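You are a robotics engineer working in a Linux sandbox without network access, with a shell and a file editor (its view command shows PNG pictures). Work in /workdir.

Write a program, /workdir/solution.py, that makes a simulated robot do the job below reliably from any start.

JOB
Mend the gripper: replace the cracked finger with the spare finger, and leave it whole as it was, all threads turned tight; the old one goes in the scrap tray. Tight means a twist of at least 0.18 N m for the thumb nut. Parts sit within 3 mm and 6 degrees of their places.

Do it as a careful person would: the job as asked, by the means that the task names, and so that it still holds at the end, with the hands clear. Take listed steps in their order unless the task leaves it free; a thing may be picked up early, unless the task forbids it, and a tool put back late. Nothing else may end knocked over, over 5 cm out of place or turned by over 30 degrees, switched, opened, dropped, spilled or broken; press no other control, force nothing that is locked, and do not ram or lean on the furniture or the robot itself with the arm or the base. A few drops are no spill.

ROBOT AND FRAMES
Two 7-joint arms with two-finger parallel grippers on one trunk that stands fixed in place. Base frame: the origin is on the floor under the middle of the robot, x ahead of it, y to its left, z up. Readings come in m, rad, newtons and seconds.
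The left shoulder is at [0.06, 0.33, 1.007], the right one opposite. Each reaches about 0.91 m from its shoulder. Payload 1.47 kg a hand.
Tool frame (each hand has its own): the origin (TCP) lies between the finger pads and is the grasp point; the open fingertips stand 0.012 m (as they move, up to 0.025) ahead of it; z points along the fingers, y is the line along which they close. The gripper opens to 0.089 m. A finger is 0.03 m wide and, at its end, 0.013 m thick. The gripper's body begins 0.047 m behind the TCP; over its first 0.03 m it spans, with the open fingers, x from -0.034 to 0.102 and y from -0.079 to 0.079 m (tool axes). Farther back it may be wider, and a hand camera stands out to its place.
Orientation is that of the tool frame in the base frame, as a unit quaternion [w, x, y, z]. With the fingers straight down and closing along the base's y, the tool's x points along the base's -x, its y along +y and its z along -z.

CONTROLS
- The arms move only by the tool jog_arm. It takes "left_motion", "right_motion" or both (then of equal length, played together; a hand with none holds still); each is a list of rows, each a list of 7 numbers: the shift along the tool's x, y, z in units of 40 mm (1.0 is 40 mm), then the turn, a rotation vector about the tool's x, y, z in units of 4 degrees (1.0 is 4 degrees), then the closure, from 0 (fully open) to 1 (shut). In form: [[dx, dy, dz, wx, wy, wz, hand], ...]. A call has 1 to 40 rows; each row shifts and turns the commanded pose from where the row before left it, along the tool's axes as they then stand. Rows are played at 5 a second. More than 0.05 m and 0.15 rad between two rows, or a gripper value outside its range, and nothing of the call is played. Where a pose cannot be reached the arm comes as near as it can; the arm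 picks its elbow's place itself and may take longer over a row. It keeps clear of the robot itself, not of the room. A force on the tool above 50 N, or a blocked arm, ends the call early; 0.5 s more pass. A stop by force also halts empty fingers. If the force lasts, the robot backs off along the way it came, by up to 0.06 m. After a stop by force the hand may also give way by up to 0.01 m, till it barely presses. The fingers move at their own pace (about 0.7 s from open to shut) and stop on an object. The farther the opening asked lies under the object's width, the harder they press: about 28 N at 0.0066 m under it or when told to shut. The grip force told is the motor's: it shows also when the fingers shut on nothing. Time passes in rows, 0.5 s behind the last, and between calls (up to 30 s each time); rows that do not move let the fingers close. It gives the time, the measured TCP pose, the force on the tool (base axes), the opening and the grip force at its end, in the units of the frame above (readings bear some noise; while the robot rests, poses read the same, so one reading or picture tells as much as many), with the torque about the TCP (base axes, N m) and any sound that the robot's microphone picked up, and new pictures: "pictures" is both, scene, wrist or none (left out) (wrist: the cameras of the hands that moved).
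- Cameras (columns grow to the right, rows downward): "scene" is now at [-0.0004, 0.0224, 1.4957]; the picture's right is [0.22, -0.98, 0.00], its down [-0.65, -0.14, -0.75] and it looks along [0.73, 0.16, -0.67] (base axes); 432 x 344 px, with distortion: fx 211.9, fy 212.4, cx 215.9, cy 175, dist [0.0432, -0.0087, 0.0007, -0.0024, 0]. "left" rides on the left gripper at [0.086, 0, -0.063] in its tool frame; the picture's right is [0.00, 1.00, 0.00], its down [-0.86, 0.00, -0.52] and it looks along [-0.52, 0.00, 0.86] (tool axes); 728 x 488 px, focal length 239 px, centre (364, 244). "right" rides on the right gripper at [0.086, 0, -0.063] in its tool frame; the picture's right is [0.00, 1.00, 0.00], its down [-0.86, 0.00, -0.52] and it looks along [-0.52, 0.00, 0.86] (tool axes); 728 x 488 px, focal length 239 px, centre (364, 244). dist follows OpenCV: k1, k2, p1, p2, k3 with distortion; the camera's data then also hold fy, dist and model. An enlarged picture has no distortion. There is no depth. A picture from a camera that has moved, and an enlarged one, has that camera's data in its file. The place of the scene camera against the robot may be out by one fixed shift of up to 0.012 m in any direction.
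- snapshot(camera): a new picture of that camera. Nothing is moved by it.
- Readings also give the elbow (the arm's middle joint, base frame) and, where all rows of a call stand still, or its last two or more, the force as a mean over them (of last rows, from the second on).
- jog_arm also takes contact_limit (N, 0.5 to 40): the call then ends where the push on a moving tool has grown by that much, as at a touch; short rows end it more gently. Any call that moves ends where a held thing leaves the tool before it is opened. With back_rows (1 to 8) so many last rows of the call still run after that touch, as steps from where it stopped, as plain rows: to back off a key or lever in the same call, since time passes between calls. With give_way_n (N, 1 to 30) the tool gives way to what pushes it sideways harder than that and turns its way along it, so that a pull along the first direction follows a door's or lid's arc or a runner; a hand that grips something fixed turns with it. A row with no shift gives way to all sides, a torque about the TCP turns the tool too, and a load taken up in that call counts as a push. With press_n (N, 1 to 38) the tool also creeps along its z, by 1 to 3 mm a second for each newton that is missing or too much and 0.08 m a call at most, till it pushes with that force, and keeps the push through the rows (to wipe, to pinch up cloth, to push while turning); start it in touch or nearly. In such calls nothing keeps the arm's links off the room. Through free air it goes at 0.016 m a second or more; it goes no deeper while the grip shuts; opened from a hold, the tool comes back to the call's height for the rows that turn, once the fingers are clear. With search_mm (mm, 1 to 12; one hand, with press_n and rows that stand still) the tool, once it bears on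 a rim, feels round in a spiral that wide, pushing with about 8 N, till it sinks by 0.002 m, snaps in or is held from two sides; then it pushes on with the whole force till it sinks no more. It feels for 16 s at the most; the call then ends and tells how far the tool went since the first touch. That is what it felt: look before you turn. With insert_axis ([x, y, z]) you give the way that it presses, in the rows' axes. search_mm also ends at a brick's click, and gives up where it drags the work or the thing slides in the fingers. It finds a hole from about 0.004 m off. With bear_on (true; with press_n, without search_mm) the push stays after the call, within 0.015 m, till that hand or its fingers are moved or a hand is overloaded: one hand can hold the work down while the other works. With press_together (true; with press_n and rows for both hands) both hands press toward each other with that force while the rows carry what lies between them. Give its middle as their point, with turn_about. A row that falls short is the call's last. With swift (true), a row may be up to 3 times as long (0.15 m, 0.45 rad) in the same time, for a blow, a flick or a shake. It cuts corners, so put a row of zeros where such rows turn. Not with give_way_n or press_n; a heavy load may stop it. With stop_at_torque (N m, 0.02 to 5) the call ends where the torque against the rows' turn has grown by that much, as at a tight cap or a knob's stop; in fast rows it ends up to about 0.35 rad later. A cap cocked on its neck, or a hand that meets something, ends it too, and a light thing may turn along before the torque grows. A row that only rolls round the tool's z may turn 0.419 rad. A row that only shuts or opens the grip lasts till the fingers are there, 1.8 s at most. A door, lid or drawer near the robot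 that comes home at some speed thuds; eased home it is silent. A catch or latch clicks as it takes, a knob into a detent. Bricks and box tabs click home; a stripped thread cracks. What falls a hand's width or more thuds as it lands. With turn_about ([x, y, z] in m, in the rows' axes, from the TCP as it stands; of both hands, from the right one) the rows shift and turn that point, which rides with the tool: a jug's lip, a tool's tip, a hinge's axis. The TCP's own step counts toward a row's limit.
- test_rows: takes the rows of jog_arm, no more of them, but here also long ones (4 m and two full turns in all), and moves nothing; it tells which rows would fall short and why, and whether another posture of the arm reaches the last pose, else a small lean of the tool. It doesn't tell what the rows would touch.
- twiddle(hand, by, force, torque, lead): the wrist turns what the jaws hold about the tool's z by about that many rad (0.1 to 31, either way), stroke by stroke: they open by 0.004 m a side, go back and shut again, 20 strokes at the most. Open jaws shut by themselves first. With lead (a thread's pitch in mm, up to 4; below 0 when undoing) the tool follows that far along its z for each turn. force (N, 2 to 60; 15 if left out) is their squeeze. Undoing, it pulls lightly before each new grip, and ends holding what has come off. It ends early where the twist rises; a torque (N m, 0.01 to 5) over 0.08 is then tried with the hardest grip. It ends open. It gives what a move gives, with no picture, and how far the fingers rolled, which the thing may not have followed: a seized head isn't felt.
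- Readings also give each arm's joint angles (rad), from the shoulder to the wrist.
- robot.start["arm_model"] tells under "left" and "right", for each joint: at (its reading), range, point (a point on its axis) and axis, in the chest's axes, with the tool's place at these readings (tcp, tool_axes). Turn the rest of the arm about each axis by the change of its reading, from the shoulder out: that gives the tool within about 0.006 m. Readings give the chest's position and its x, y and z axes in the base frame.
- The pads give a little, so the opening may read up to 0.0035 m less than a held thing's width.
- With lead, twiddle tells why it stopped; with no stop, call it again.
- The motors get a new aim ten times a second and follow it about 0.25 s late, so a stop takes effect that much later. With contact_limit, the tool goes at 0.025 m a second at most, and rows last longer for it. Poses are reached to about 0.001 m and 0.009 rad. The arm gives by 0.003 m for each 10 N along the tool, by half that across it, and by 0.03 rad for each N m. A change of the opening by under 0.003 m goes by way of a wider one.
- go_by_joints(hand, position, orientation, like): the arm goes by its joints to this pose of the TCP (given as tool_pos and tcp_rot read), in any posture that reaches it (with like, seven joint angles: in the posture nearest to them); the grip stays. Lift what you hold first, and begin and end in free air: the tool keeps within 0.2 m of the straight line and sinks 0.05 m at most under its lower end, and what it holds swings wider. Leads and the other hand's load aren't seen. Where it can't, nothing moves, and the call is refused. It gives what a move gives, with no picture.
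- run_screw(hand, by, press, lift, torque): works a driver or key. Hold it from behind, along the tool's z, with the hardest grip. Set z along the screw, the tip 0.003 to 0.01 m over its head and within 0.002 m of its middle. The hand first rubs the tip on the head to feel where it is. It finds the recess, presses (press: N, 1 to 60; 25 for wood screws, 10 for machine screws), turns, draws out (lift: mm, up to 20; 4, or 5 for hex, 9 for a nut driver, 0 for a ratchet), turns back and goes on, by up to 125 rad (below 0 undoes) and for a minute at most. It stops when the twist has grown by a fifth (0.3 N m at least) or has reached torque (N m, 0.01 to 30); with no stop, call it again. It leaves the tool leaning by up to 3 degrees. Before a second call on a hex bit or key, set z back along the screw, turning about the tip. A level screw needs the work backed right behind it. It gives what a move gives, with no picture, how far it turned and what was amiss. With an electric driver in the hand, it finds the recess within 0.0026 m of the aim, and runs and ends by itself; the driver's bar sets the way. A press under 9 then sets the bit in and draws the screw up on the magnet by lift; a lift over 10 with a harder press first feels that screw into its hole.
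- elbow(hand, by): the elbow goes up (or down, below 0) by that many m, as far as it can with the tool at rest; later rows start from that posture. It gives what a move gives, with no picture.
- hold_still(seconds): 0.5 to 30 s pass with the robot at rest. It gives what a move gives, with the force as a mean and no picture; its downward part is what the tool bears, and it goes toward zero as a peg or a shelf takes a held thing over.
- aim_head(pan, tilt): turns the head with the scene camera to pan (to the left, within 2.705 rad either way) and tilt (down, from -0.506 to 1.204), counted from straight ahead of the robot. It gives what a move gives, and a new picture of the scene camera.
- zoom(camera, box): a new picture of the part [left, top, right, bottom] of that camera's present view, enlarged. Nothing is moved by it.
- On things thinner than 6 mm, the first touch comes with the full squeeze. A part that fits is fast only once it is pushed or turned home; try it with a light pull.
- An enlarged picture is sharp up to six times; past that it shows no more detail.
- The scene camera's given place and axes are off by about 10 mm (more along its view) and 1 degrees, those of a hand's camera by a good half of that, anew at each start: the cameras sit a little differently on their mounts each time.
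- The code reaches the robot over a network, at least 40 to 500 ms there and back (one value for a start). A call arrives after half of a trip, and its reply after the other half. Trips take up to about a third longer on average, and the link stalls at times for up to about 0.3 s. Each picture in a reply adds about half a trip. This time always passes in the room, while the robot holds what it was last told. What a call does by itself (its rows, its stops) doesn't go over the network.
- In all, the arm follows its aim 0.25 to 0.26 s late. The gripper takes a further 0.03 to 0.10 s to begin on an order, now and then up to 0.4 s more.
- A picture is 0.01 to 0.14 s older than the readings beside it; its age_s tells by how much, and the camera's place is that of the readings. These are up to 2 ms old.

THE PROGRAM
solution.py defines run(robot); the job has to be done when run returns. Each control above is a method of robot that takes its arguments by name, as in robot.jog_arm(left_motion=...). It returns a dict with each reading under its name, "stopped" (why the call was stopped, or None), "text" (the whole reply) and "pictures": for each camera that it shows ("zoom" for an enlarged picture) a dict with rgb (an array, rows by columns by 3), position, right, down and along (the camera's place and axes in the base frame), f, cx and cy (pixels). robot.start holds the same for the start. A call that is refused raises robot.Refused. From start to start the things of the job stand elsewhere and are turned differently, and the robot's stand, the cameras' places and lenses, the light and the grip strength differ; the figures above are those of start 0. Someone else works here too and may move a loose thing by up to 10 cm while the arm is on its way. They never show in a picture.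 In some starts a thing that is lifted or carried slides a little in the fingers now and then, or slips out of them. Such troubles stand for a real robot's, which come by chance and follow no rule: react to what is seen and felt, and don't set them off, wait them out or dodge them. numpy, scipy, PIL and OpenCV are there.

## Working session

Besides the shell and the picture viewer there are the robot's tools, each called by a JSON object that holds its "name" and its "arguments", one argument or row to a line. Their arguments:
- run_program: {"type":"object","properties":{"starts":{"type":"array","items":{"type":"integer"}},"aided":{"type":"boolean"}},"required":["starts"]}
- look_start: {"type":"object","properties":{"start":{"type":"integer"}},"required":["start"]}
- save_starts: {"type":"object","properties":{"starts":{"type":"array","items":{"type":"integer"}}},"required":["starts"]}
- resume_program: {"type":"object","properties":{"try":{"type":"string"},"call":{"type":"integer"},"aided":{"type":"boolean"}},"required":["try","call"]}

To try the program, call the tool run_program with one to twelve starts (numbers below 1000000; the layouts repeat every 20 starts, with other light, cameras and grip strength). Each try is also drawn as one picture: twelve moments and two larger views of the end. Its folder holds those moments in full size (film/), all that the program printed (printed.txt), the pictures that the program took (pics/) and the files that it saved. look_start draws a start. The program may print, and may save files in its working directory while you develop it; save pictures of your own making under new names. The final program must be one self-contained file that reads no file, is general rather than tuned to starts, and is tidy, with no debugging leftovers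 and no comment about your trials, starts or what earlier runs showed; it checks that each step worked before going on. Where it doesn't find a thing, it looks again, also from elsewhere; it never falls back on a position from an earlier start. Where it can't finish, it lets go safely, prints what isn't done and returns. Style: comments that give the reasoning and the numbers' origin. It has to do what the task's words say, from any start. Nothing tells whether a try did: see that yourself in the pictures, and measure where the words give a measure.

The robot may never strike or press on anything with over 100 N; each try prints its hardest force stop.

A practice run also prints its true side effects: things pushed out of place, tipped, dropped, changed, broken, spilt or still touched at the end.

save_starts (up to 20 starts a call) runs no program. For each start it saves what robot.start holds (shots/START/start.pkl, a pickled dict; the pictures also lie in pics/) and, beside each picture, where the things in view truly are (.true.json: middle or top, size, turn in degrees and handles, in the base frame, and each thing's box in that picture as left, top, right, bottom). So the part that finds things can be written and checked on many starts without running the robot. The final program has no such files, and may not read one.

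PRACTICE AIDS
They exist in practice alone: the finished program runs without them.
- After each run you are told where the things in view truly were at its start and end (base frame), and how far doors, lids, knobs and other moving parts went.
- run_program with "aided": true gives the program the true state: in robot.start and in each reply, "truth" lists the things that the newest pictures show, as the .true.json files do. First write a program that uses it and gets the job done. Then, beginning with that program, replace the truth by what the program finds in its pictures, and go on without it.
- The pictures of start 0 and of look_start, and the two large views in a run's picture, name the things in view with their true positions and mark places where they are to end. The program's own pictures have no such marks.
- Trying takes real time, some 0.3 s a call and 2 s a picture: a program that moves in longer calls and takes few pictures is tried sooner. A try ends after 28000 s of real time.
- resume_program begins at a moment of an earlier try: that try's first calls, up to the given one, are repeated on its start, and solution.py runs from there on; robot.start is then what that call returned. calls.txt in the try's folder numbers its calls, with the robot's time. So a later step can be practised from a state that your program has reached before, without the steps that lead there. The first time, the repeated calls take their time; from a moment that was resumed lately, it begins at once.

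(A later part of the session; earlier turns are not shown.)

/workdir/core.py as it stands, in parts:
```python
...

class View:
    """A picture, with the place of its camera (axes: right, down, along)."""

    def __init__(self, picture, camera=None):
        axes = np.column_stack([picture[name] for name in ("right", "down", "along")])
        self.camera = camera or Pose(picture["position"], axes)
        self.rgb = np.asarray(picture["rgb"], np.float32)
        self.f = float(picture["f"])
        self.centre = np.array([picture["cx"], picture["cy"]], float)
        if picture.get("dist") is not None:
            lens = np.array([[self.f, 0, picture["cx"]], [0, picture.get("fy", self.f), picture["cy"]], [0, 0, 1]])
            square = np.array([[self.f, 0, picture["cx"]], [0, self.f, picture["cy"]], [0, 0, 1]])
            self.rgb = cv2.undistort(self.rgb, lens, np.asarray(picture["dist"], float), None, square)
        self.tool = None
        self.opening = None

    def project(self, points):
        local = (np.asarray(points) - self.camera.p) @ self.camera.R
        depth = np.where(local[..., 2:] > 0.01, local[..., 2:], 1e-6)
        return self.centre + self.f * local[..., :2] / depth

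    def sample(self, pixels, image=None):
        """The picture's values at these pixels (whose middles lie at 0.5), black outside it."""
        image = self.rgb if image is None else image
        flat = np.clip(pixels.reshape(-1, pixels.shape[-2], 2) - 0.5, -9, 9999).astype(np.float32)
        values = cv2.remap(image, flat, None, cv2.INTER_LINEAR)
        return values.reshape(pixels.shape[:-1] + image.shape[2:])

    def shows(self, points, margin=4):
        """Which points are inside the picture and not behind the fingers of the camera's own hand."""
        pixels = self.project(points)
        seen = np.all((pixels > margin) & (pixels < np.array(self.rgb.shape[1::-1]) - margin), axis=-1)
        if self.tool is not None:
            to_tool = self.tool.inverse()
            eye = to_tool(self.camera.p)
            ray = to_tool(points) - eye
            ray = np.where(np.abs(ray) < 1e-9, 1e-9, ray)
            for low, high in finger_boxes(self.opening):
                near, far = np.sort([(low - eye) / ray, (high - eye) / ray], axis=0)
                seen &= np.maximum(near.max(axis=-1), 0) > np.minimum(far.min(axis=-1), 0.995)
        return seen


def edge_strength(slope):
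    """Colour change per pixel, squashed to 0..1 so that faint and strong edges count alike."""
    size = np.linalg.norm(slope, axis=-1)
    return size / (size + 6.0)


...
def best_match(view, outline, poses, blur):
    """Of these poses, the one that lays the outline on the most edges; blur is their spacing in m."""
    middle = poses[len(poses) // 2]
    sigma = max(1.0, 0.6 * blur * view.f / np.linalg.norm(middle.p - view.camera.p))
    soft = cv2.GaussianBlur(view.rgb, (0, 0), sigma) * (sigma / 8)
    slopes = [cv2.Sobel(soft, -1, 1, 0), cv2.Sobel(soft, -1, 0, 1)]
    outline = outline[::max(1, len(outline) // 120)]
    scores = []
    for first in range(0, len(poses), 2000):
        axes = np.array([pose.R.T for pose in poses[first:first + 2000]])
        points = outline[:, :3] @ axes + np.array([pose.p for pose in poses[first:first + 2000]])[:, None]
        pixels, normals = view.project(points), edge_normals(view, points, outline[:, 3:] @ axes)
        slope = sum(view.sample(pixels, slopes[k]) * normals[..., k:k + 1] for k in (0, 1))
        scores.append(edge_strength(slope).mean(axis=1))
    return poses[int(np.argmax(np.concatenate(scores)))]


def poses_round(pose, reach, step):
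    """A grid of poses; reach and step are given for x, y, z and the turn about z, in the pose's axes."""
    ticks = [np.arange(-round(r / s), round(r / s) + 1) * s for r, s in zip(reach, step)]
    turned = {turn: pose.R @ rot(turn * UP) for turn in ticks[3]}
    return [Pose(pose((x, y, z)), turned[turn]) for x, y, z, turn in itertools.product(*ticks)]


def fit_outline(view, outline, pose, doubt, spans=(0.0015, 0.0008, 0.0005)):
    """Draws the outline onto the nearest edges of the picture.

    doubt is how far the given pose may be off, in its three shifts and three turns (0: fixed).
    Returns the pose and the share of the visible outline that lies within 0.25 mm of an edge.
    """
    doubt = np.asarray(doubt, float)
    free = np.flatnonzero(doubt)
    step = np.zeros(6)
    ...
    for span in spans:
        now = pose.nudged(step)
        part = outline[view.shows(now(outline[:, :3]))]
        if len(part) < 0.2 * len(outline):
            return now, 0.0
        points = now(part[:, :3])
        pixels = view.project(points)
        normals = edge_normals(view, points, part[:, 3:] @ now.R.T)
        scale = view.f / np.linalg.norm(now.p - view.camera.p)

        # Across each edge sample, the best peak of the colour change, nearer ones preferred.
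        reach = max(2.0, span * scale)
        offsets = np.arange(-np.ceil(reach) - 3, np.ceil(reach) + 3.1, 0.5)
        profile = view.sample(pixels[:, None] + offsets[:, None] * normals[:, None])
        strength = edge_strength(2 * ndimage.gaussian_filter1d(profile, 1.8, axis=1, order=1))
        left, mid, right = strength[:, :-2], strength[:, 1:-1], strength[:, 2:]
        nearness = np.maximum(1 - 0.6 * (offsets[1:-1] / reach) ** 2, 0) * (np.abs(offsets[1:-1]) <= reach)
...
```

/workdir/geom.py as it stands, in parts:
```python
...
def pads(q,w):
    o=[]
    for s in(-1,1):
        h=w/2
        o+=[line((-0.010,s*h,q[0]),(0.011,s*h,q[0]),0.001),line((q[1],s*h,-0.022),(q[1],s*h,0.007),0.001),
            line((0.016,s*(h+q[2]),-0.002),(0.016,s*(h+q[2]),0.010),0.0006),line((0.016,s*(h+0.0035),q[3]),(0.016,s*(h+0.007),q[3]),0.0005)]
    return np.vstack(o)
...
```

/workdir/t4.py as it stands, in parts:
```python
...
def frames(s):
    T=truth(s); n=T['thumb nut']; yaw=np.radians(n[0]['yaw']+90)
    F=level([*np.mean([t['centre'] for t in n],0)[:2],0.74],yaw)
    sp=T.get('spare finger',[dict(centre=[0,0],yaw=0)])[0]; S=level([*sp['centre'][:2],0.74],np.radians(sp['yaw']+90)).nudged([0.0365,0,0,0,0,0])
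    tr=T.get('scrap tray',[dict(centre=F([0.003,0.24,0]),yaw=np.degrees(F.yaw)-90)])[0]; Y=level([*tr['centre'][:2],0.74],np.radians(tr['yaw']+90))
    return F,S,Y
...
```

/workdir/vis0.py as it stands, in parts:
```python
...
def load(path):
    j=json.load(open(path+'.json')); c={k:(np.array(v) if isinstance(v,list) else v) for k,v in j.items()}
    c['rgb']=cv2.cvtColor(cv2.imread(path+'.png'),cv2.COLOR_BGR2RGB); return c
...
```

View /workdir/v/m.png

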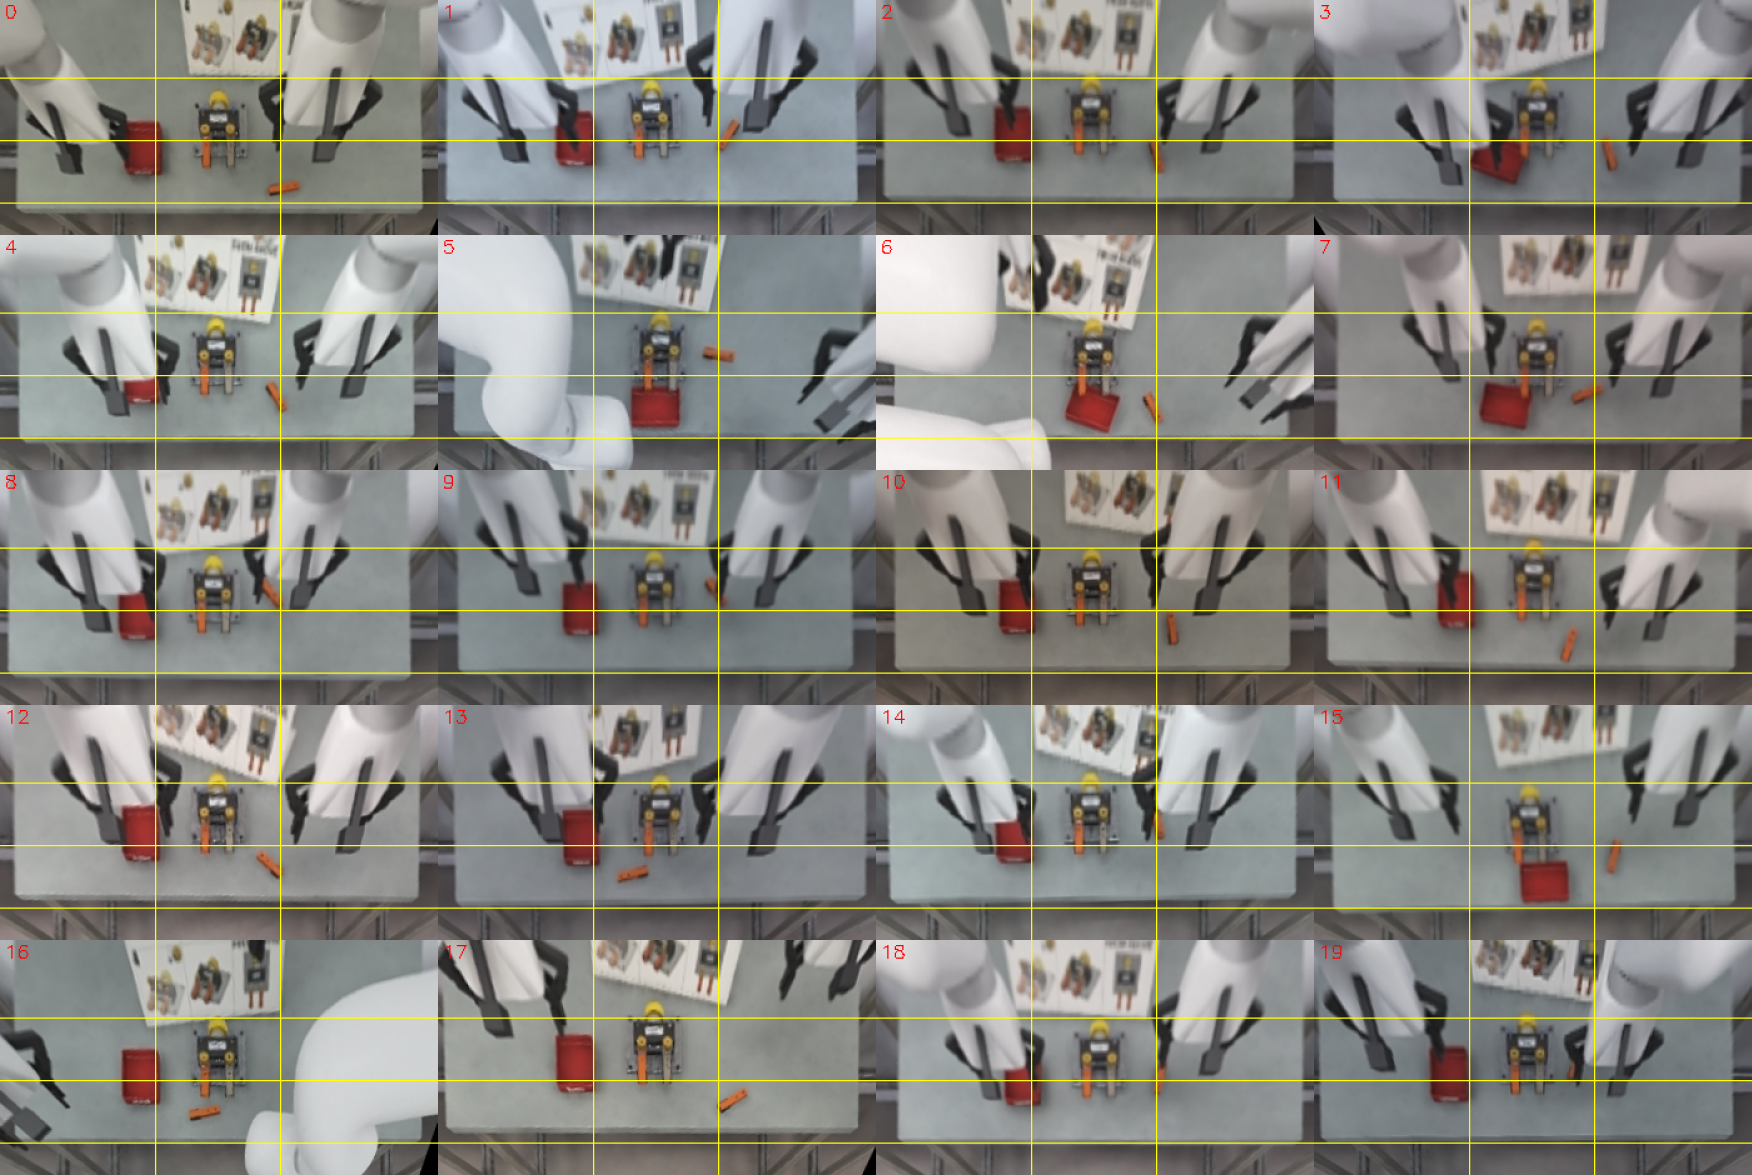

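```bash
cd /workdir && cat > src/10_geometry.py <<'E'
"""Mends the gripper on the bench: the cracked finger comes off, the spare finger goes on.

The order is the leaflet's: thumb nut off, collar off, cracked finger into the scrap tray,
spare finger over stud and dowel, collar on, thumb nut on and tight.

Things are found by sliding their known outline over a picture and are then measured by
fitting it to the edges of an enlarged one. Every part is looked at just before it is
gripped, again in the hand before it is set down, and once more when it has been let go,
so a part that was moved, has slid or has dropped is simply found and fetched again.
Lengths are in m, angles in rad, forces in N.
"""
import functools
import itertools

import cv2
import numpy as np
from scipy import ndimage
from scipy.spatial.transform import Rotation

UP = np.array([0.0, 0.0, 1.0])


class Trouble(Exception):
    """A step could not be done; the text says why."""


class Slipped(Exception):
    """The held part has left the fingers."""


# ---------------------------------------------------------------- poses

def rot(vector):
    return cv2.Rodrigues(np.array(vector, float))[0]


def turn_between(start, end):
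    """The rotation vector, in the axes start, that turns them into the axes end."""
    return Rotation.from_matrix(start.T @ end).as_rotvec()


def wrap(angle):
    return (angle + np.pi) % (2 * np.pi) - np.pi


class Pose:
    """Place p and axes R of a frame; pose(points) carries points out of that frame."""

    def __init__(self, p, R=None):
        self.p = np.array(p, float)
        self.R = np.eye(3) if R is None else np.array(R, float)

    def __call__(self, points):
        return np.asarray(points, float) @ self.R.T + self.p

    def __matmul__(self, other):
        return Pose(self(other.p), self.R @ other.R)

    def inverse(self):
        return Pose(-self.R.T @ self.p, self.R.T)

    def shifted(self, by):
        return Pose(self.p + by, self.R)

    def nudged(self, step):
        """Shifted by step[:3] and turned by step[3:], both in the frame's own axes."""
        return self @ Pose(step[:3], rot(step[3:]))

    def apart(self, other):
        """Distance and angle to another pose."""
        return np.linalg.norm(other.p - self.p), np.linalg.norm(turn_between(self.R, other.R))

    @property
    def yaw(self):
        return float(np.arctan2(self.R[1, 0], self.R[0, 0]))

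    @property
    def tilt(self):
        """The angle between z and the vertical, up or down."""
        return float(np.arccos(min(1.0, abs(self.R[2, 2]))))


def level(p, yaw=0.0):
    """The pose of a thing that lies flat."""
    return Pose(p, rot(yaw * UP))


def downward(p, yaw, lean=0.0):
    """A tool that points down, its camera's side toward yaw; lean swings the fingers to that side."""
    return Pose(p, rot(yaw * UP) @ np.diag([1.0, -1.0, -1.0]) @ rot([0, lean, 0]))


def poses_round(pose, reach, step):
    """A grid of poses; reach and step are given for the six nudges, in the pose's own axes."""
    ticks = [np.arange(-round(r / s), round(r / s) + 1) * s for r, s in zip(reach, step)]
    turned = [pose.R @ rot(turn) for turn in itertools.product(*ticks[3:])]
    return [Pose(p, R) for p in pose(list(itertools.product(*ticks[:3]))) for R in turned]
E
cat > src/20_shapes.py <<'E'


# ---------------------------------------------------------------- shapes
# The sizes are those of the gripper on the bench and of its parts, measured in pictures.
# An outline is a list of edge samples: three numbers for the place, three for the direction.

def line(start, end, gap=0.0015):
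    start, end = np.array(start, float), np.array(end, float)
    length = np.linalg.norm(end - start)
    points = np.linspace(start, end, max(2, round(length / gap)))
    return np.hstack([points, np.tile((end - start) / length, (len(points), 1))])


def circle(centre, radius, count):
    angle = np.arange(count) * 2 * np.pi / count
    cos, sin, zero = np.cos(angle), np.sin(angle), np.zeros(count)
    points = np.add(centre, radius * np.column_stack([cos, sin, zero]))
    return np.hstack([points, np.column_stack([-sin, cos, zero])])


def oblong(centre, half_x, half_y, corner, gap):
    """The four sides of a level rectangle, without its corners."""
    sides = []
    for sign in (-1, 1):
        sides += [line((corner - half_x, sign * half_y, 0), (half_x - corner, sign * half_y, 0), gap),
                  line((sign * half_x, corner - half_y, 0), (sign * half_x, half_y - corner, 0), gap)]
    return moved(np.vstack(sides), centre)


def moved(outline, by):
    return outline + np.r_[by, 0, 0, 0]


def box(x, y, z):
    """A box from three ranges, as its lowest and its highest corner."""
    return np.sort([x, y, z]).T


def lattice(corners, gap):
    """Points that fill a box: gap apart in x and y, on three levels in z."""
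    counts = np.ceil((corners[1] - corners[0]) / gap).astype(int) + 1
    ticks = [np.linspace(*corners[:, k], count) for k, count in enumerate((*counts[:2], 3))]
    return np.stack(np.meshgrid(*ticks), axis=-1).reshape(-1, 3)


class Thing:
    """A thing's form in its own frame (origin on its underside, z up) and where it was last seen.

    spots are points that show its colour, boxes the room it takes. grips are the places along
    x where it may be gripped, each with its width there. yaws are the turns that look different.
    """

    def __init__(self, name, outline, spots, boxes, yaws, grips=()):
        self.name, self.outline, self.spots = name, outline, spots
        self.boxes, self.yaws, self.grips = boxes, yaws, grips
        self.round = len(yaws) == 1
        self.height = max(corners[1, 2] for corners in boxes)
        self.body = np.vstack([lattice(corners, 0.004) for corners in boxes])
        if self.round:
            self.body = self.body[np.hypot(*self.body[:, :2].T) <= boxes[0][1, 0] + 0.001]
        self.pose = None


def ring(name, colour, radius, height, rim):
    """Thumb nut or collar: the rim of the top face and the chamfer of the hole show well."""
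    outline = np.vstack([circle((0, 0, height), rim, 56), circle((0, 0, height), 0.00415, 24)])
    spots = [(colour, point) for point in circle((0, 0, height), 0.008, 8)[:, :3]]
    return Thing(name, outline, spots, [box((-radius, radius), (-radius, radius), (0, height))], [0.0],
                 grips=[(0.0, 2 * radius)])


def finger(name, colour):
    """A finger: the origin lies under the stud's hole, the padded tip at -x.

    The first grip is close to its centre of mass, clear of the stud and of the black pads.
    """
    outline = [circle((0, 0, 0.012), 0.00415, 20), circle((-0.025, 0, 0.0112), 0.0028, 16)]
    for sign in (-1, 1):
        outline += [line((0.011, sign * 0.0099, 0.0118), (-0.083, sign * 0.0099, 0.0118), 0.003),
                    line((-0.055, sign * 0.0129, 0.011), (-0.081, sign * 0.0129, 0.011), 0.003)]
    outline += [line((x, -0.008, 0.0118), (x, 0.008, 0.0118), 0.001) for x in (0.0119, -0.0848)]
    spots = [(colour, (x, 0, 0.012)) for x in (0.008, -0.008, -0.016, -0.034, -0.05, -0.06, -0.07, -0.08)]
    boxes = [box((-0.052, 0.012), (-0.01, 0.01), (0, 0.012)), box((-0.085, -0.052), (-0.013, 0.013), (0, 0.012))]
    return Thing(name, np.vstack(outline), spots, boxes, np.radians(np.arange(0, 360, 4)),
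                 grips=[(-0.029, 0.020), (-0.068, 0.026), (-0.003, 0.020)])


def tray():
    """The scrap tray: the origin lies under its middle, the long sides run along x."""
    spots = [("red", (x, y, 0.016)) for x in (-0.06, -0.02, 0.02, 0.06) for y in (-0.04, 0, 0.04)]
    boxes = [box((-0.075, 0.075), (-0.055, 0.055), (0, 0.004))]
    for sign in (-1, 1):
        boxes += [box((sign * 0.069, sign * 0.075), (-0.055, 0.055), (0, 0.028)),
                  box((-0.075, 0.075), (sign * 0.049, sign * 0.055), (0, 0.028))]
    return Thing("scrap tray", oblong((0, 0, 0.027), 0.075, 0.055, 0.012, 0.005), spots, boxes,
                 np.radians(np.arange(0, 180, 3)))


# The gripper to be mended is called the fixture here, to tell it from the robot's own. Its origin
# lies on the bench midway between the two studs; x points from its fingers to its body.
STUD_Y = 0.036
FINGER_SEAT, COLLAR_SEAT, NUT_SEAT = 0.048, 0.060, 0.068  # the undersides of the parts on a stud
STUD_TOP = 0.076
THREAD = 0.006  # the nut's travel from tight to free
PITCH = 0.001   # M6


def fixture(sides):
    """The fixture with its finger, collar and nut on these sides (1: left, -1: right)."""
    outline = [oblong((0.06, 0, 0.0562), 0.0101, 0.0251, 0.001, 0.002)]  # the white label
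    spots = []
    boxes = [box((-0.012, 0.132), (-0.085, 0.085), (0, 0.0075)),  # plate
             box((0.013, 0.03), (-0.056, 0.056), (0, 0.042)),     # rail
             box((0.03, 0.087), (-0.06, 0.06), (0, 0.056)),       # body
             box((0.087, 0.132), (-0.028, 0.028), (0, 0.066))]    # flange
    for sign in (-1, 1):
        y = sign * STUD_Y
        outline += [circle((0.073, sign * 0.045, 0.0706), 0.005, 16),  # air fitting
                    circle((0, sign * 0.073, 0.01), 0.005, 12),        # screw
                    line((-0.008, sign * 0.085, 0.0075), (0.06, sign * 0.085, 0.0075), 0.006),
                    line((-0.012, sign * 0.06, 0.0075), (-0.012, sign * 0.082, 0.0075), 0.004)]
        spots.append(("blue", (0.073, sign * 0.045, 0.0706)))
        boxes += [box((0.068, 0.078), (sign * 0.04, sign * 0.05), (0, 0.0706)),
                  box((-0.038, 0.03), (y - 0.0115, y + 0.0115), (0, FINGER_SEAT)),  # carrier
                  box((-0.003, 0.003), (y - 0.003, y + 0.003), (0, STUD_TOP))]
        if sign in sides:
            nut, bar = thumb_nut(), finger("", "")
            outline += [moved(nut.outline, (0, y, NUT_SEAT)),
                        moved(bar.outline[bar.outline[:, 0] < -0.018][::2], (0, y, FINGER_SEAT))]
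            spots += [(colour, point + (0, y, NUT_SEAT)) for colour, point in nut.spots[::2]]
            boxes += [corners + (0, y, FINGER_SEAT) for corners in bar.boxes]
            boxes.append(box((-0.013, 0.013), (y - 0.013, y + 0.013), (COLLAR_SEAT, NUT_SEAT + nut.height)))
    return Thing("gripper", np.vstack(outline), spots, boxes, np.radians(np.arange(0, 360, 3)))


def thumb_nut():
    return ring("thumb nut", "brass", 0.013, 0.018, 0.01265)


# The robot's own hand, in its tool frame.
WIDEST = 0.0889


def tip_reach(opening):
    """How far the fingertips stand ahead of the TCP: they swing forward as they close."""
    return 0.025 - 0.0125 * np.clip((opening - 0.03) / 0.059, 0, 1) ** 2


def finger_boxes(opening):
    """The two fingers, each thin at its tip and wider at its links."""
    tip, half = tip_reach(opening), opening / 2
    return [box((-x, x), (sign * half, sign * (half + thick)), (tip - back, tip - front))
            for x, thick, front, back in ((0.016, 0.013, 0, 0.04), (0.018, 0.025, 0.037, 0.05), (0.02, 0.037, 0.047, 0.1))
            for sign in (-1, 1)]


@functools.lru_cache(maxsize=None)
def hand_body(opening):
    """Points of the fingers, the palm and the camera."""
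    palm = box((-0.04, 0.04), (-0.05, 0.05), (-0.15, -0.047))
    camera = box((0.04, 0.104), (-0.026, 0.026), (-0.09, -0.047))
    return np.vstack([lattice(corners, 0.005) for corners in finger_boxes(opening)]
                     + [lattice(corners, 0.008) for corners in (palm, camera)])


def pad_outline():
    """Edges of the fully open fingers that the hand's camera sees."""
    edges = []
    for sign in (-1, 1):
        inner, outer = sign * 0.0444, sign * 0.05155
        edges += [line((-0.010, inner, 0.01097), (0.011, inner, 0.01097), 0.001),
                  line((-0.0141, inner, -0.022), (-0.0141, inner, 0.007), 0.001),
                  line((0.016, outer, -0.002), (0.016, outer, 0.010), 0.0006),
                  line((0.016, sign * 0.0479, 0.01019), (0.016, sign * 0.0514, 0.01019), 0.0005)]
    return np.vstack(edges)
E
python3 - <<'E'
import re
s=open('/workdir/src/30_edges.py').read()
head=s[:s.index('class View')]
view='''class View:
    """A picture, the pose of its camera (axes: right, down, along) and the boxes that may hide things."""

    def __init__(self, picture, camera=None, blockers=()):
        self.camera = camera or Pose(picture["position"], np.column_stack([picture[k] for k in ("right", "down", "along")]))
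        self.blockers = list(blockers)
        self.rgb = np.asarray(picture["rgb"], np.float32)
        self.size = np.array(self.rgb.shape[1::-1])
        self.f, self.centre = float(picture["f"]), np.array([picture["cx"], picture["cy"]], float)
        if picture.get("dist") is not None:
            square = np.array([[self.f, 0, picture["cx"]], [0, self.f, picture["cy"]], [0, 0, 1]])
            lens = square + np.diag([0, picture.get("fy", self.f) - self.f, 0])
            self.rgb = cv2.undistort(self.rgb, lens, np.asarray(picture["dist"], float), None, square)

    def project(self, points):
        local = (np.asarray(points) - self.camera.p) @ self.camera.R
        depth = np.where(local[..., 2:] > 0.01, local[..., 2:], 1e-6)
        return self.centre + self.f * local[..., :2] / depth

    def scale(self, point):
        """Pixels per m at this point."""
        return self.f / max(0.02, (point - self.camera.p) @ self.camera.R[:, 2])

    def sample(self, pixels, image=None):
        """The picture's values at these pixels (whose middles lie at 0.5)."""
        image = self.rgb if image is None else image
        flat = np.clip(pixels.reshape(-1, pixels.shape[-2], 2) - 0.5, -9, 9999).astype(np.float32)
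        values = cv2.remap(image, flat, None, cv2.INTER_LINEAR, borderMode=cv2.BORDER_REPLICATE)
        return values.reshape(pixels.shape[:-1] + image.shape[2:])

    def shows(self, points):
        """Which points lie inside the picture and behind none of the blockers."""
        pixels = self.project(points)
        seen = np.all((pixels > 4) & (pixels < self.size - 4), axis=-1)
        for pose, boxes in self.blockers:
            eye = pose.inverse()(self.camera.p)
            ray = pose.inverse()(points) - eye
            ray = np.where(np.abs(ray) < 1e-9, 1e-9, ray)
            for low, high in boxes:
                first, second = (low - eye) / ray, (high - eye) / ray
                near, far = np.minimum(first, second).max(axis=-1), np.maximum(first, second).min(axis=-1)
                seen &= np.maximum(near, 0) > np.minimum(far, 0.985)  # a box does not hide its own surface
        return seen

    def frame(self, points):
        """The box to enlarge so that it holds these points; past six times there is no more detail."""
        pixels = np.clip(self.project(points), 0, self.size)
        low, high = pixels.min(axis=0), pixels.max(axis=0)
        half = self.size / 2 * np.clip(((high - low) / self.size).max(), 1 / 6, 0.98)
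        middle = np.clip((low + high) / 2, half, self.size - half)
        return [int(round(value)) for value in (*(middle - half), *(middle + half))]


'''
rest=s[s.index('def edge_strength'):]
rest=rest[:rest.index('def poses_round')]+rest[rest.index('def fit_outline'):]
rest=rest.replace("0.6 * blur * view.f / np.linalg.norm(middle.p - view.camera.p)","0.6 * blur * view.scale(middle(outline[:, :3].mean(axis=0)))")
rest=rest.replace("scale = view.f / np.linalg.norm(now.p - view.camera.p)","scale = view.scale(points.mean(axis=0))")
rest=rest.replace("    outline = outline[::max(1, len(outline) // 120)]\n","    outline = outline[view.shows(middle(outline[:, :3]))]\n    if len(outline) == 0:\n        return middle\n    outline = outline[::max(1, len(outline) // 120)]\n")
open('/workdir/src/30_edges.py','w').write(head+view+rest)
E
cat > src/35_search.py <<'E'


# Hue in degrees: unlike brightness it hardly changes with the light or a camera's colour cast.
HUES = {"red": (-25, 8), "orange": (9, 32), "brass": (30, 64), "blue": (195, 245)}


def has_colour(rgb, colour):
    hue, saturation, value = np.moveaxis(cv2.cvtColor(rgb / np.float32(255), cv2.COLOR_RGB2HSV), -1, 0)
    if colour == "grey":
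        return (saturation < 0.4) & (value > 0.5 * np.median(value))
    low, high = HUES[colour]
    return (saturation > 0.35) & ((hue - low) % 360 < high - low)


def sweep(view, thing, centre, reach, cell, yaws=None):
    """Slides the thing, lying flat, over the level square that reaches this far round centre.

    The picture is redrawn as seen from above, once for each height at which the thing has edges.
    A pose scores by the edges that run the outline's way, times the share of spots with the right
    colour. Returns the best pose and its score, from 0 to 1.
    """
    outline = thing.outline[::max(1, len(thing.outline) // 70)]
    rim = int(np.hypot(*thing.outline[:, :2].T).max() / cell) + 2
    count = 2 * round(reach / cell) + 1
    ticks = (np.arange(count + 2 * rim) - rim - count // 2) * cell
    plane = np.stack(np.meshgrid(ticks, ticks, [0.0], indexing="ij"), axis=-1)[:, :, 0] + centre
    soft = cv2.GaussianBlur(view.rgb, (0, 0), max(0.5, 0.4 * cell * view.scale(centre)))

    @functools.lru_cache(maxsize=None)
    def layer(floor):
        points = plane + floor * 2 * cell * UP
        seen = cv2.resize(view.shows(points[::3, ::3]).astype(np.float32), plane.shape[:2])
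        rgb = view.sample(view.project(points), soft)
        return rgb, cv2.Sobel(rgb, -1, 0, 1) / 8, cv2.Sobel(rgb, -1, 1, 0) / 8, seen

    @functools.lru_cache(maxsize=None)
    def edges(floor, eighth):
        _, slope_x, slope_y, seen = layer(floor)
        cos, sin = np.float32(np.cos(eighth * np.pi / 8)), np.float32(np.sin(eighth * np.pi / 8))
        across, along = edge_strength(cos * slope_y - sin * slope_x), edge_strength(cos * slope_x + sin * slope_y)
        return cv2.blur(np.maximum(across - along, 0) * seen, (2, 2))

    @functools.lru_cache(maxsize=None)
    def colours(floor, colour):
        rgb, _, _, seen = layer(floor)
        return cv2.dilate(has_colour(rgb, colour) * seen, np.ones((3, 3)))

    def shifted(maps, point, kind):
        i, j = np.round(point[:2] / cell).astype(int) + rim
        return maps(round(point[2] / (2 * cell)), kind)[i:i + count, j:j + count]

    best, best_score = level(centre), 0.0
    for yaw in thing.yaws if yaws is None else yaws:
        R = rot(yaw * UP)
        colour_share = sum(shifted(colours, R @ point, colour) for colour, point in thing.spots) / len(thing.spots)
        if colour_share.max() <= best_score:
            continue
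        eighths = np.round((np.arctan2(outline[:, 4], outline[:, 3]) + yaw) * 8 / np.pi).astype(int) % 8
        edge_share = sum(shifted(edges, R @ point, eighth) for point, eighth in zip(outline[:, :3], eighths)) / len(outline)
        scores = colour_share * edge_share
        i, j = np.unravel_index(scores.argmax(), scores.shape)
        if scores[i, j] > best_score:
            best, best_score = level(plane[i + rim, j + rim], yaw), float(scores[i, j])
    return best, best_score
E
cat src/*.py > core.py && cat > t6.py <<'E'
from t4 import *
import time
FX=fixture((-1,1)); SP=finger('s','orange'); TR=tray()
for s in range(20):
    st=pickle.load(open(f'shots/{s}/start.pkl','rb')); F,S,Y=frames(s)
    o=f'{s:2d}'
    for cam in('scene','left','right'):
        v=View(st['pictures'][cam]); t=time.time()
        c=F([0.05,-0.04,0]); P,sc=sweep(v,FX,c,0.35,0.003,F.yaw+np.radians(np.arange(-90,91,3)))
        o+=f' | {cam} {sc:.2f} {(P.p-F.p)[:2]*1e3} {np.degrees(wrap(P.yaw-F.yaw)):.0f} {time.time()-t:.1f}s'
    print(o)
E
python3 t6.py
```

```text
 0 | scene 0.22 [-37.  -1.] -3 0.6s | left 0.07 [-4. 11.] 3 0.6s | right 0.14 [ 29. -37.] -90 0.6s
 1 | scene 0.20 [-4. 11.] -3 0.6s | left 0.23 [ 8. -7.] 0 0.6s | right 0.13 [ 26. -34.] -81 0.7s
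 2 | scene 0.19 [ 8. 14.] -3 0.6s | left 0.15 [ -7. -10.] -9 0.6s | right 0.11 [ 35. -34.] -90 0.4s
 3 | scene 0.21 [ -4. -13.] -3 0.5s | left 0.24 [ 14. -13.] 0 0.7s | right 0.13 [ 32. -37.] -90 0.6s
 4 | scene 0.21 [-16.  11.] -3 0.4s | left 0.25 [-1.  2.] 0 0.5s | right 0.13 [ 50. -13.] -75 0.5s
 5 | scene 0.21 [ 6.64 -1.93] 0 0.5s | left 0.32 [-11.36  -1.93] 0 0.5s | right 0.28 [ 0.64 -7.93] 0 0.6s
 6 | scene 0.20 [-17.36  -1.93] -3 0.6s | left 0.27 [-5.36 -1.93] 0 0.6s | right 0.28 [ 6.64 -4.93] 0 0.6s
 7 | scene 0.20 [-19.  -7.] 3 0.6s | left 0.21 [2. 5.] 0 0.6s | right 0.13 [-4.  2.] 3 0.6s
 8 | scene 0.21 [-25.  17.] -3 0.6s | left 0.18 [2. 2.] 0 0.6s | right 0.24 [5. 5.] 0 0.6s
 9 | scene 0.21 [-7.  8.] -3 0.5s | left 0.22 [8. 2.] -3 0.5s | right 0.14 [ 41. -37.] -90 0.6s
10 | scene 0.21 [-4. 14.] 0 0.7s | left 0.24 [ 2. -4.] -3 0.6s | right 0.20 [-1. -4.] -3 0.5s
11 | scene 0.21 [14. -1.] 0 0.5s | left 0.11 [254. -58.] 66 0.5s | right 0.12 [ 38. -28.] -90 0.6s
12 | scene 0.21 [20.  5.] 3 0.7s | left 0.20 [20. -4.] 0 0.6s | right 0.11 [ 29. -49.] -87 0.6s
13 | scene 0.20 [17. -1.] 0 0.6s | left 0.18 [ 8. -1.] -3 0.5s | right 0.28 [-10.   8.] 0 0.5s
14 | scene 0.20 [26. 14.] -3 0.5s | left 0.13 [35. 35.] 90 0.5s | right 0.21 [-10.   5.] 0 0.5s
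15 | scene 0.20 [-7.  5.] -3 0.5s | left 0.14 [ 5. -7.] -6 0.5s | right 0.13 [5. 5.] 0 0.5s
16 | scene 0.21 [1.07 5.36] -3 0.5s | left 0.26 [-7.93  2.36] 0 0.5s | right 0.28 [10.07 -0.64] 0 0.5s
17 | scene 0.21 [38. 11.] 3 0.5s | left 0.18 [-1.  5.] -3 0.5s | right 0.29 [-1. -7.] -3 0.5s
18 | scene 0.22 [ -4. -10.] -3 0.4s | left 0.13 [-1. 17.] 0 0.4s | right 0.15 [ 38. -37.] -90 0.4s
19 | scene 0.22 [11. 17.] -3 0.5s | left 0.24 [17. -1.] 0 0.4s | right 0.13 [ 23. -37.] -90 0.4s
```

```bash
cd /workdir && cat > src/40_arm.py <<'E'


# ---------------------------------------------------------------- an arm

ROW_SHIFT, ROW_TURN = 0.04, np.radians(4)  # the units of a row of jog_arm
TOUCH = 6.0          # a push that counts as a touch: well over the noise of the force reading
MAX_HEADING = 2.35   # see Arm.heading; the last joint ends at 3.05 and the elbow gives way before that


class Arm:
    """One arm with its gripper and its camera."""

    def __init__(self, robot, side):
        self.robot, self.side = robot, side
        self.sign = 1 if side == "left" else -1
        self.shoulder = np.array([0.06, self.sign * 0.33, 1.007])
        self.read(robot.start)
        self.wide = View(robot.start["pictures"][side])  # kept for the lens's data
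        self.mount = self.pose.inverse() @ self.wide.camera
        self.calibrated = False
        self.closure = 1 - min(1.0, self.opening / WIDEST)
        self.part = None  # what the hand holds,
        self.hold = None  # and that part's pose in the tool frame
        self.resting = False

    def read(self, reply):
        w, x, y, z = reply[self.side + "_tcp_rot"]
        self.pose = Pose(reply[self.side + "_tool_pos"], Rotation.from_quat([x, y, z, w]).as_matrix())
        self.opening = reply[self.side + "_width"]
        self.wrist = self.sign * reply[self.side + "_joint angles"][6]
        self.torque = np.array(reply[self.side + "_torque"])
        return reply

    def bearing(self, point):
        x, y, _ = point - self.shoulder
        return np.arctan2(y, x)

    def heading(self, pose):
        """Where the camera's side points, counted from straight away from the shoulder.

        With the tool pointing down this is nearly the angle of the last joint.
        """
        return wrap(pose.yaw - self.bearing(pose.p))

    def slack(self, pose):
        """How much farther the arm could stretch at this pose; below 0 it is out of reach.

        From the arm's model: the wrist lies 0.247 behind the TCP and 0.076 off the tool's axis,
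        at most 0.649 from the shoulder. Close under the shoulder the arm is in its own way.
        """
        x, y, z = pose.inverse()(self.shoulder)
        stretch = np.hypot(np.hypot(x, y) - 0.076, z + 0.247)
        return min(0.649 - stretch, stretch - 0.15)

    def strain(self, pose):
        """A cost that keeps planned poses off the arm's limits; infinite beyond them."""
        slack, heading = self.slack(pose), abs(self.heading(pose))
        if slack < 0.003 or heading > MAX_HEADING:
            return np.inf
        return 40 * max(0.0, 0.02 - slack) + 0.05 * heading ** 2

    def way_to(self, goal):
        """Poses along the straight line to goal, rolling the way that keeps the last joint in its range."""
        start = self.pose
        heading = self.wrist + wrap(self.heading(start) - self.wrist)
        roll = self.heading(goal) - heading + wrap(self.bearing(goal.p) - self.bearing(start.p))
        rest = turn_between(rot(roll * UP) @ start.R, goal.R)
        count = 1 + int(max(start.apart(goal)[0] / 0.02, abs(roll) / 0.12, np.linalg.norm(rest) / 0.08))
        return [Pose(start.p + share * (goal.p - start.p), rot(share * roll * UP) @ start.R @ rot(share * rest))
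                for share in np.linspace(0, 1, count + 1)]

    def move(self, *goals, **limits):
        """Goes through these poses. Tells whether it came to the last without being stopped."""
        rows, now = [], self.pose
        for goal in goals:
            distance, angle = now.apart(goal)
            count = 1 + int(max(distance / 0.025, angle / 0.14))
            shift, turn = (goal.p - now.p) / count, turn_between(now.R, goal.R) / count
            rows += [[*(now.R @ rot(k * turn)).T @ shift / ROW_SHIFT, *turn / ROW_TURN, self.closure] for k in range(count)]
            now = goal
        self.resting = False
        return all(self.play(rows[first:first + 40], **limits) for first in range(0, len(rows), 40))

    def play(self, rows, **limits):
        rows = np.array(rows, float).tolist()
        reply = self.read(self.robot.jog_arm(**{self.side + "_motion": rows}, pictures="none", **limits))
        if self.part and reply["stopped"]:
            self.read(self.robot.hold_still(seconds=0.5))  # empty fingers need a moment to shut
        if self.part and self.opening < 0.007:  # less than any side of any part
            self.part = None
            raise Slipped
        return not reply["stopped"]

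    def rise(self, by, **limits):
        return self.move(self.pose.shifted(by * UP), **limits)

    def set_fingers(self, opening):
        """Opens the fingers, or with 0 shuts them with their full force."""
        self.part = None
        self.closure = 1 - opening / WIDEST
        self.play([[0] * 6 + [self.closure]] * 2)

    def twiddle(self, by, torque):
        """Turns what lies between the fingers along its thread and ends open; above 0 tightens."""
        self.part = None
        lead = float(np.copysign(1000 * PITCH, by))
        reply = self.read(self.robot.twiddle(hand=self.side, by=float(by), lead=lead, torque=torque))
        self.closure = 1 - min(1.0, self.opening / WIDEST)
        return reply

    def look(self, points=None, blockers=()):
        """A picture from the hand's camera: all of it, or enlarged on these points."""
        self.wide.camera = self.pose @ self.mount
        if points is None:
            picture = self.robot.snapshot(camera=self.side)["pictures"][self.side]
        else:
            picture = self.robot.zoom(camera=self.side, box=self.wide.frame(points))["pictures"]["zoom"]
        return View(picture, self.wide.camera, [(self.pose, finger_boxes(self.opening)), *blockers])

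    def calibrate(self):
        """The camera sits some mm off its given place; the open fingers in its picture tell by how much."""
        if self.calibrated:
            return
        if self.opening < WIDEST - 0.001:
            self.set_fingers(WIDEST)
        outline = pad_outline()
        view = self.look(self.pose(padded(outline[:, :3], 0.013)))
        view.blockers = []
        guess = best_match(view, outline, poses_round(self.pose, [0.013] * 3 + [0] * 3, [0.001] * 6), 0.001)
        fingers, share = fit_outline(view, outline, guess, [0.005] * 3 + [0.006] * 3, (0.002, 0.001, 0.0006, 0.0005))
        if share > 0.75:
            self.mount, self.calibrated = fingers.inverse() @ view.camera, True


def padded(points, by):
    """The points, each shifted this far both ways along each axis."""
    return (points[:, None] + by * np.vstack([np.eye(3), -np.eye(3)])).reshape(-1, 3)
E
cat > src/50_terrain.py <<'E'


# ---------------------------------------------------------------- what is in the way

class Terrain:
    """The heights of all that stands on the bench: a map in the fixture's frame, with cells of 1 mm."""

    MIDDLE = np.array([400, 700])

    def __init__(self, frame, things):
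        self.to_frame = frame.inverse()
        x, y = ((np.arange(2 * half) - half) / 1000 for half in self.MIDDLE)
        # The leaflet stands behind the fixture, 0.15 or more from the studs, and leans back.
        self.heights = np.outer(np.clip((x - 0.15) / 0.3, 0, 0.3), np.abs(y) < 0.25).astype(np.float32)
        solids = [self.to_frame(thing.pose(list(itertools.product(*corners.T))))
                  for thing in things for corners in thing.boxes]
        for corners in sorted(solids, key=lambda corners: corners[:, 2].max()):
            cv2.fillConvexPoly(self.heights, cv2.convexHull(self.cells(corners)[:, ::-1].copy()), corners[:, 2].max())
        self.widened = {}

    def cells(self, local):
        return np.clip(np.round(1000 * local[:, :2]) + self.MIDDLE, 0, 2 * self.MIDDLE - 1).astype(np.int32)

    def depth(self, points, margin):
        """How far the points must rise to be above all that lies within margin of them sideways."""
        if margin not in self.widened:
            size = 2 * round(1000 * margin) + 1
            self.widened[margin] = cv2.dilate(self.heights, np.ones((size, size)))
        local = self.to_frame(points)
        return float((self.widened[margin][tuple(self.cells(local).T)] - local[:, 2]).max())

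    def crowding(self, points, margins=(0.001, 0.004, 0.01)):
        """A cost for how close the points come to anything; infinite within the least margin.

        The 0.003 allows for the error of measured heights.
        """
        costs = [cost for margin, cost in zip(margins, (np.inf, 0.8, 0.25)) if self.depth(points, margin) > 0.003]
        return max(costs, default=0.0)


def cheapest(options, extra_cost):
    """The best of these (cost, option) pairs and its cost, with the dearer extra_cost reckoned only as needed."""
    best, best_cost = None, np.inf
    for cost, option in sorted(options, key=lambda pair: pair[0]):
        if cost >= best_cost:
            break
        cost += extra_cost(option)
        if cost < best_cost:
            best, best_cost = option, cost
    return best, best_cost
E
```

```text
(no output)
```

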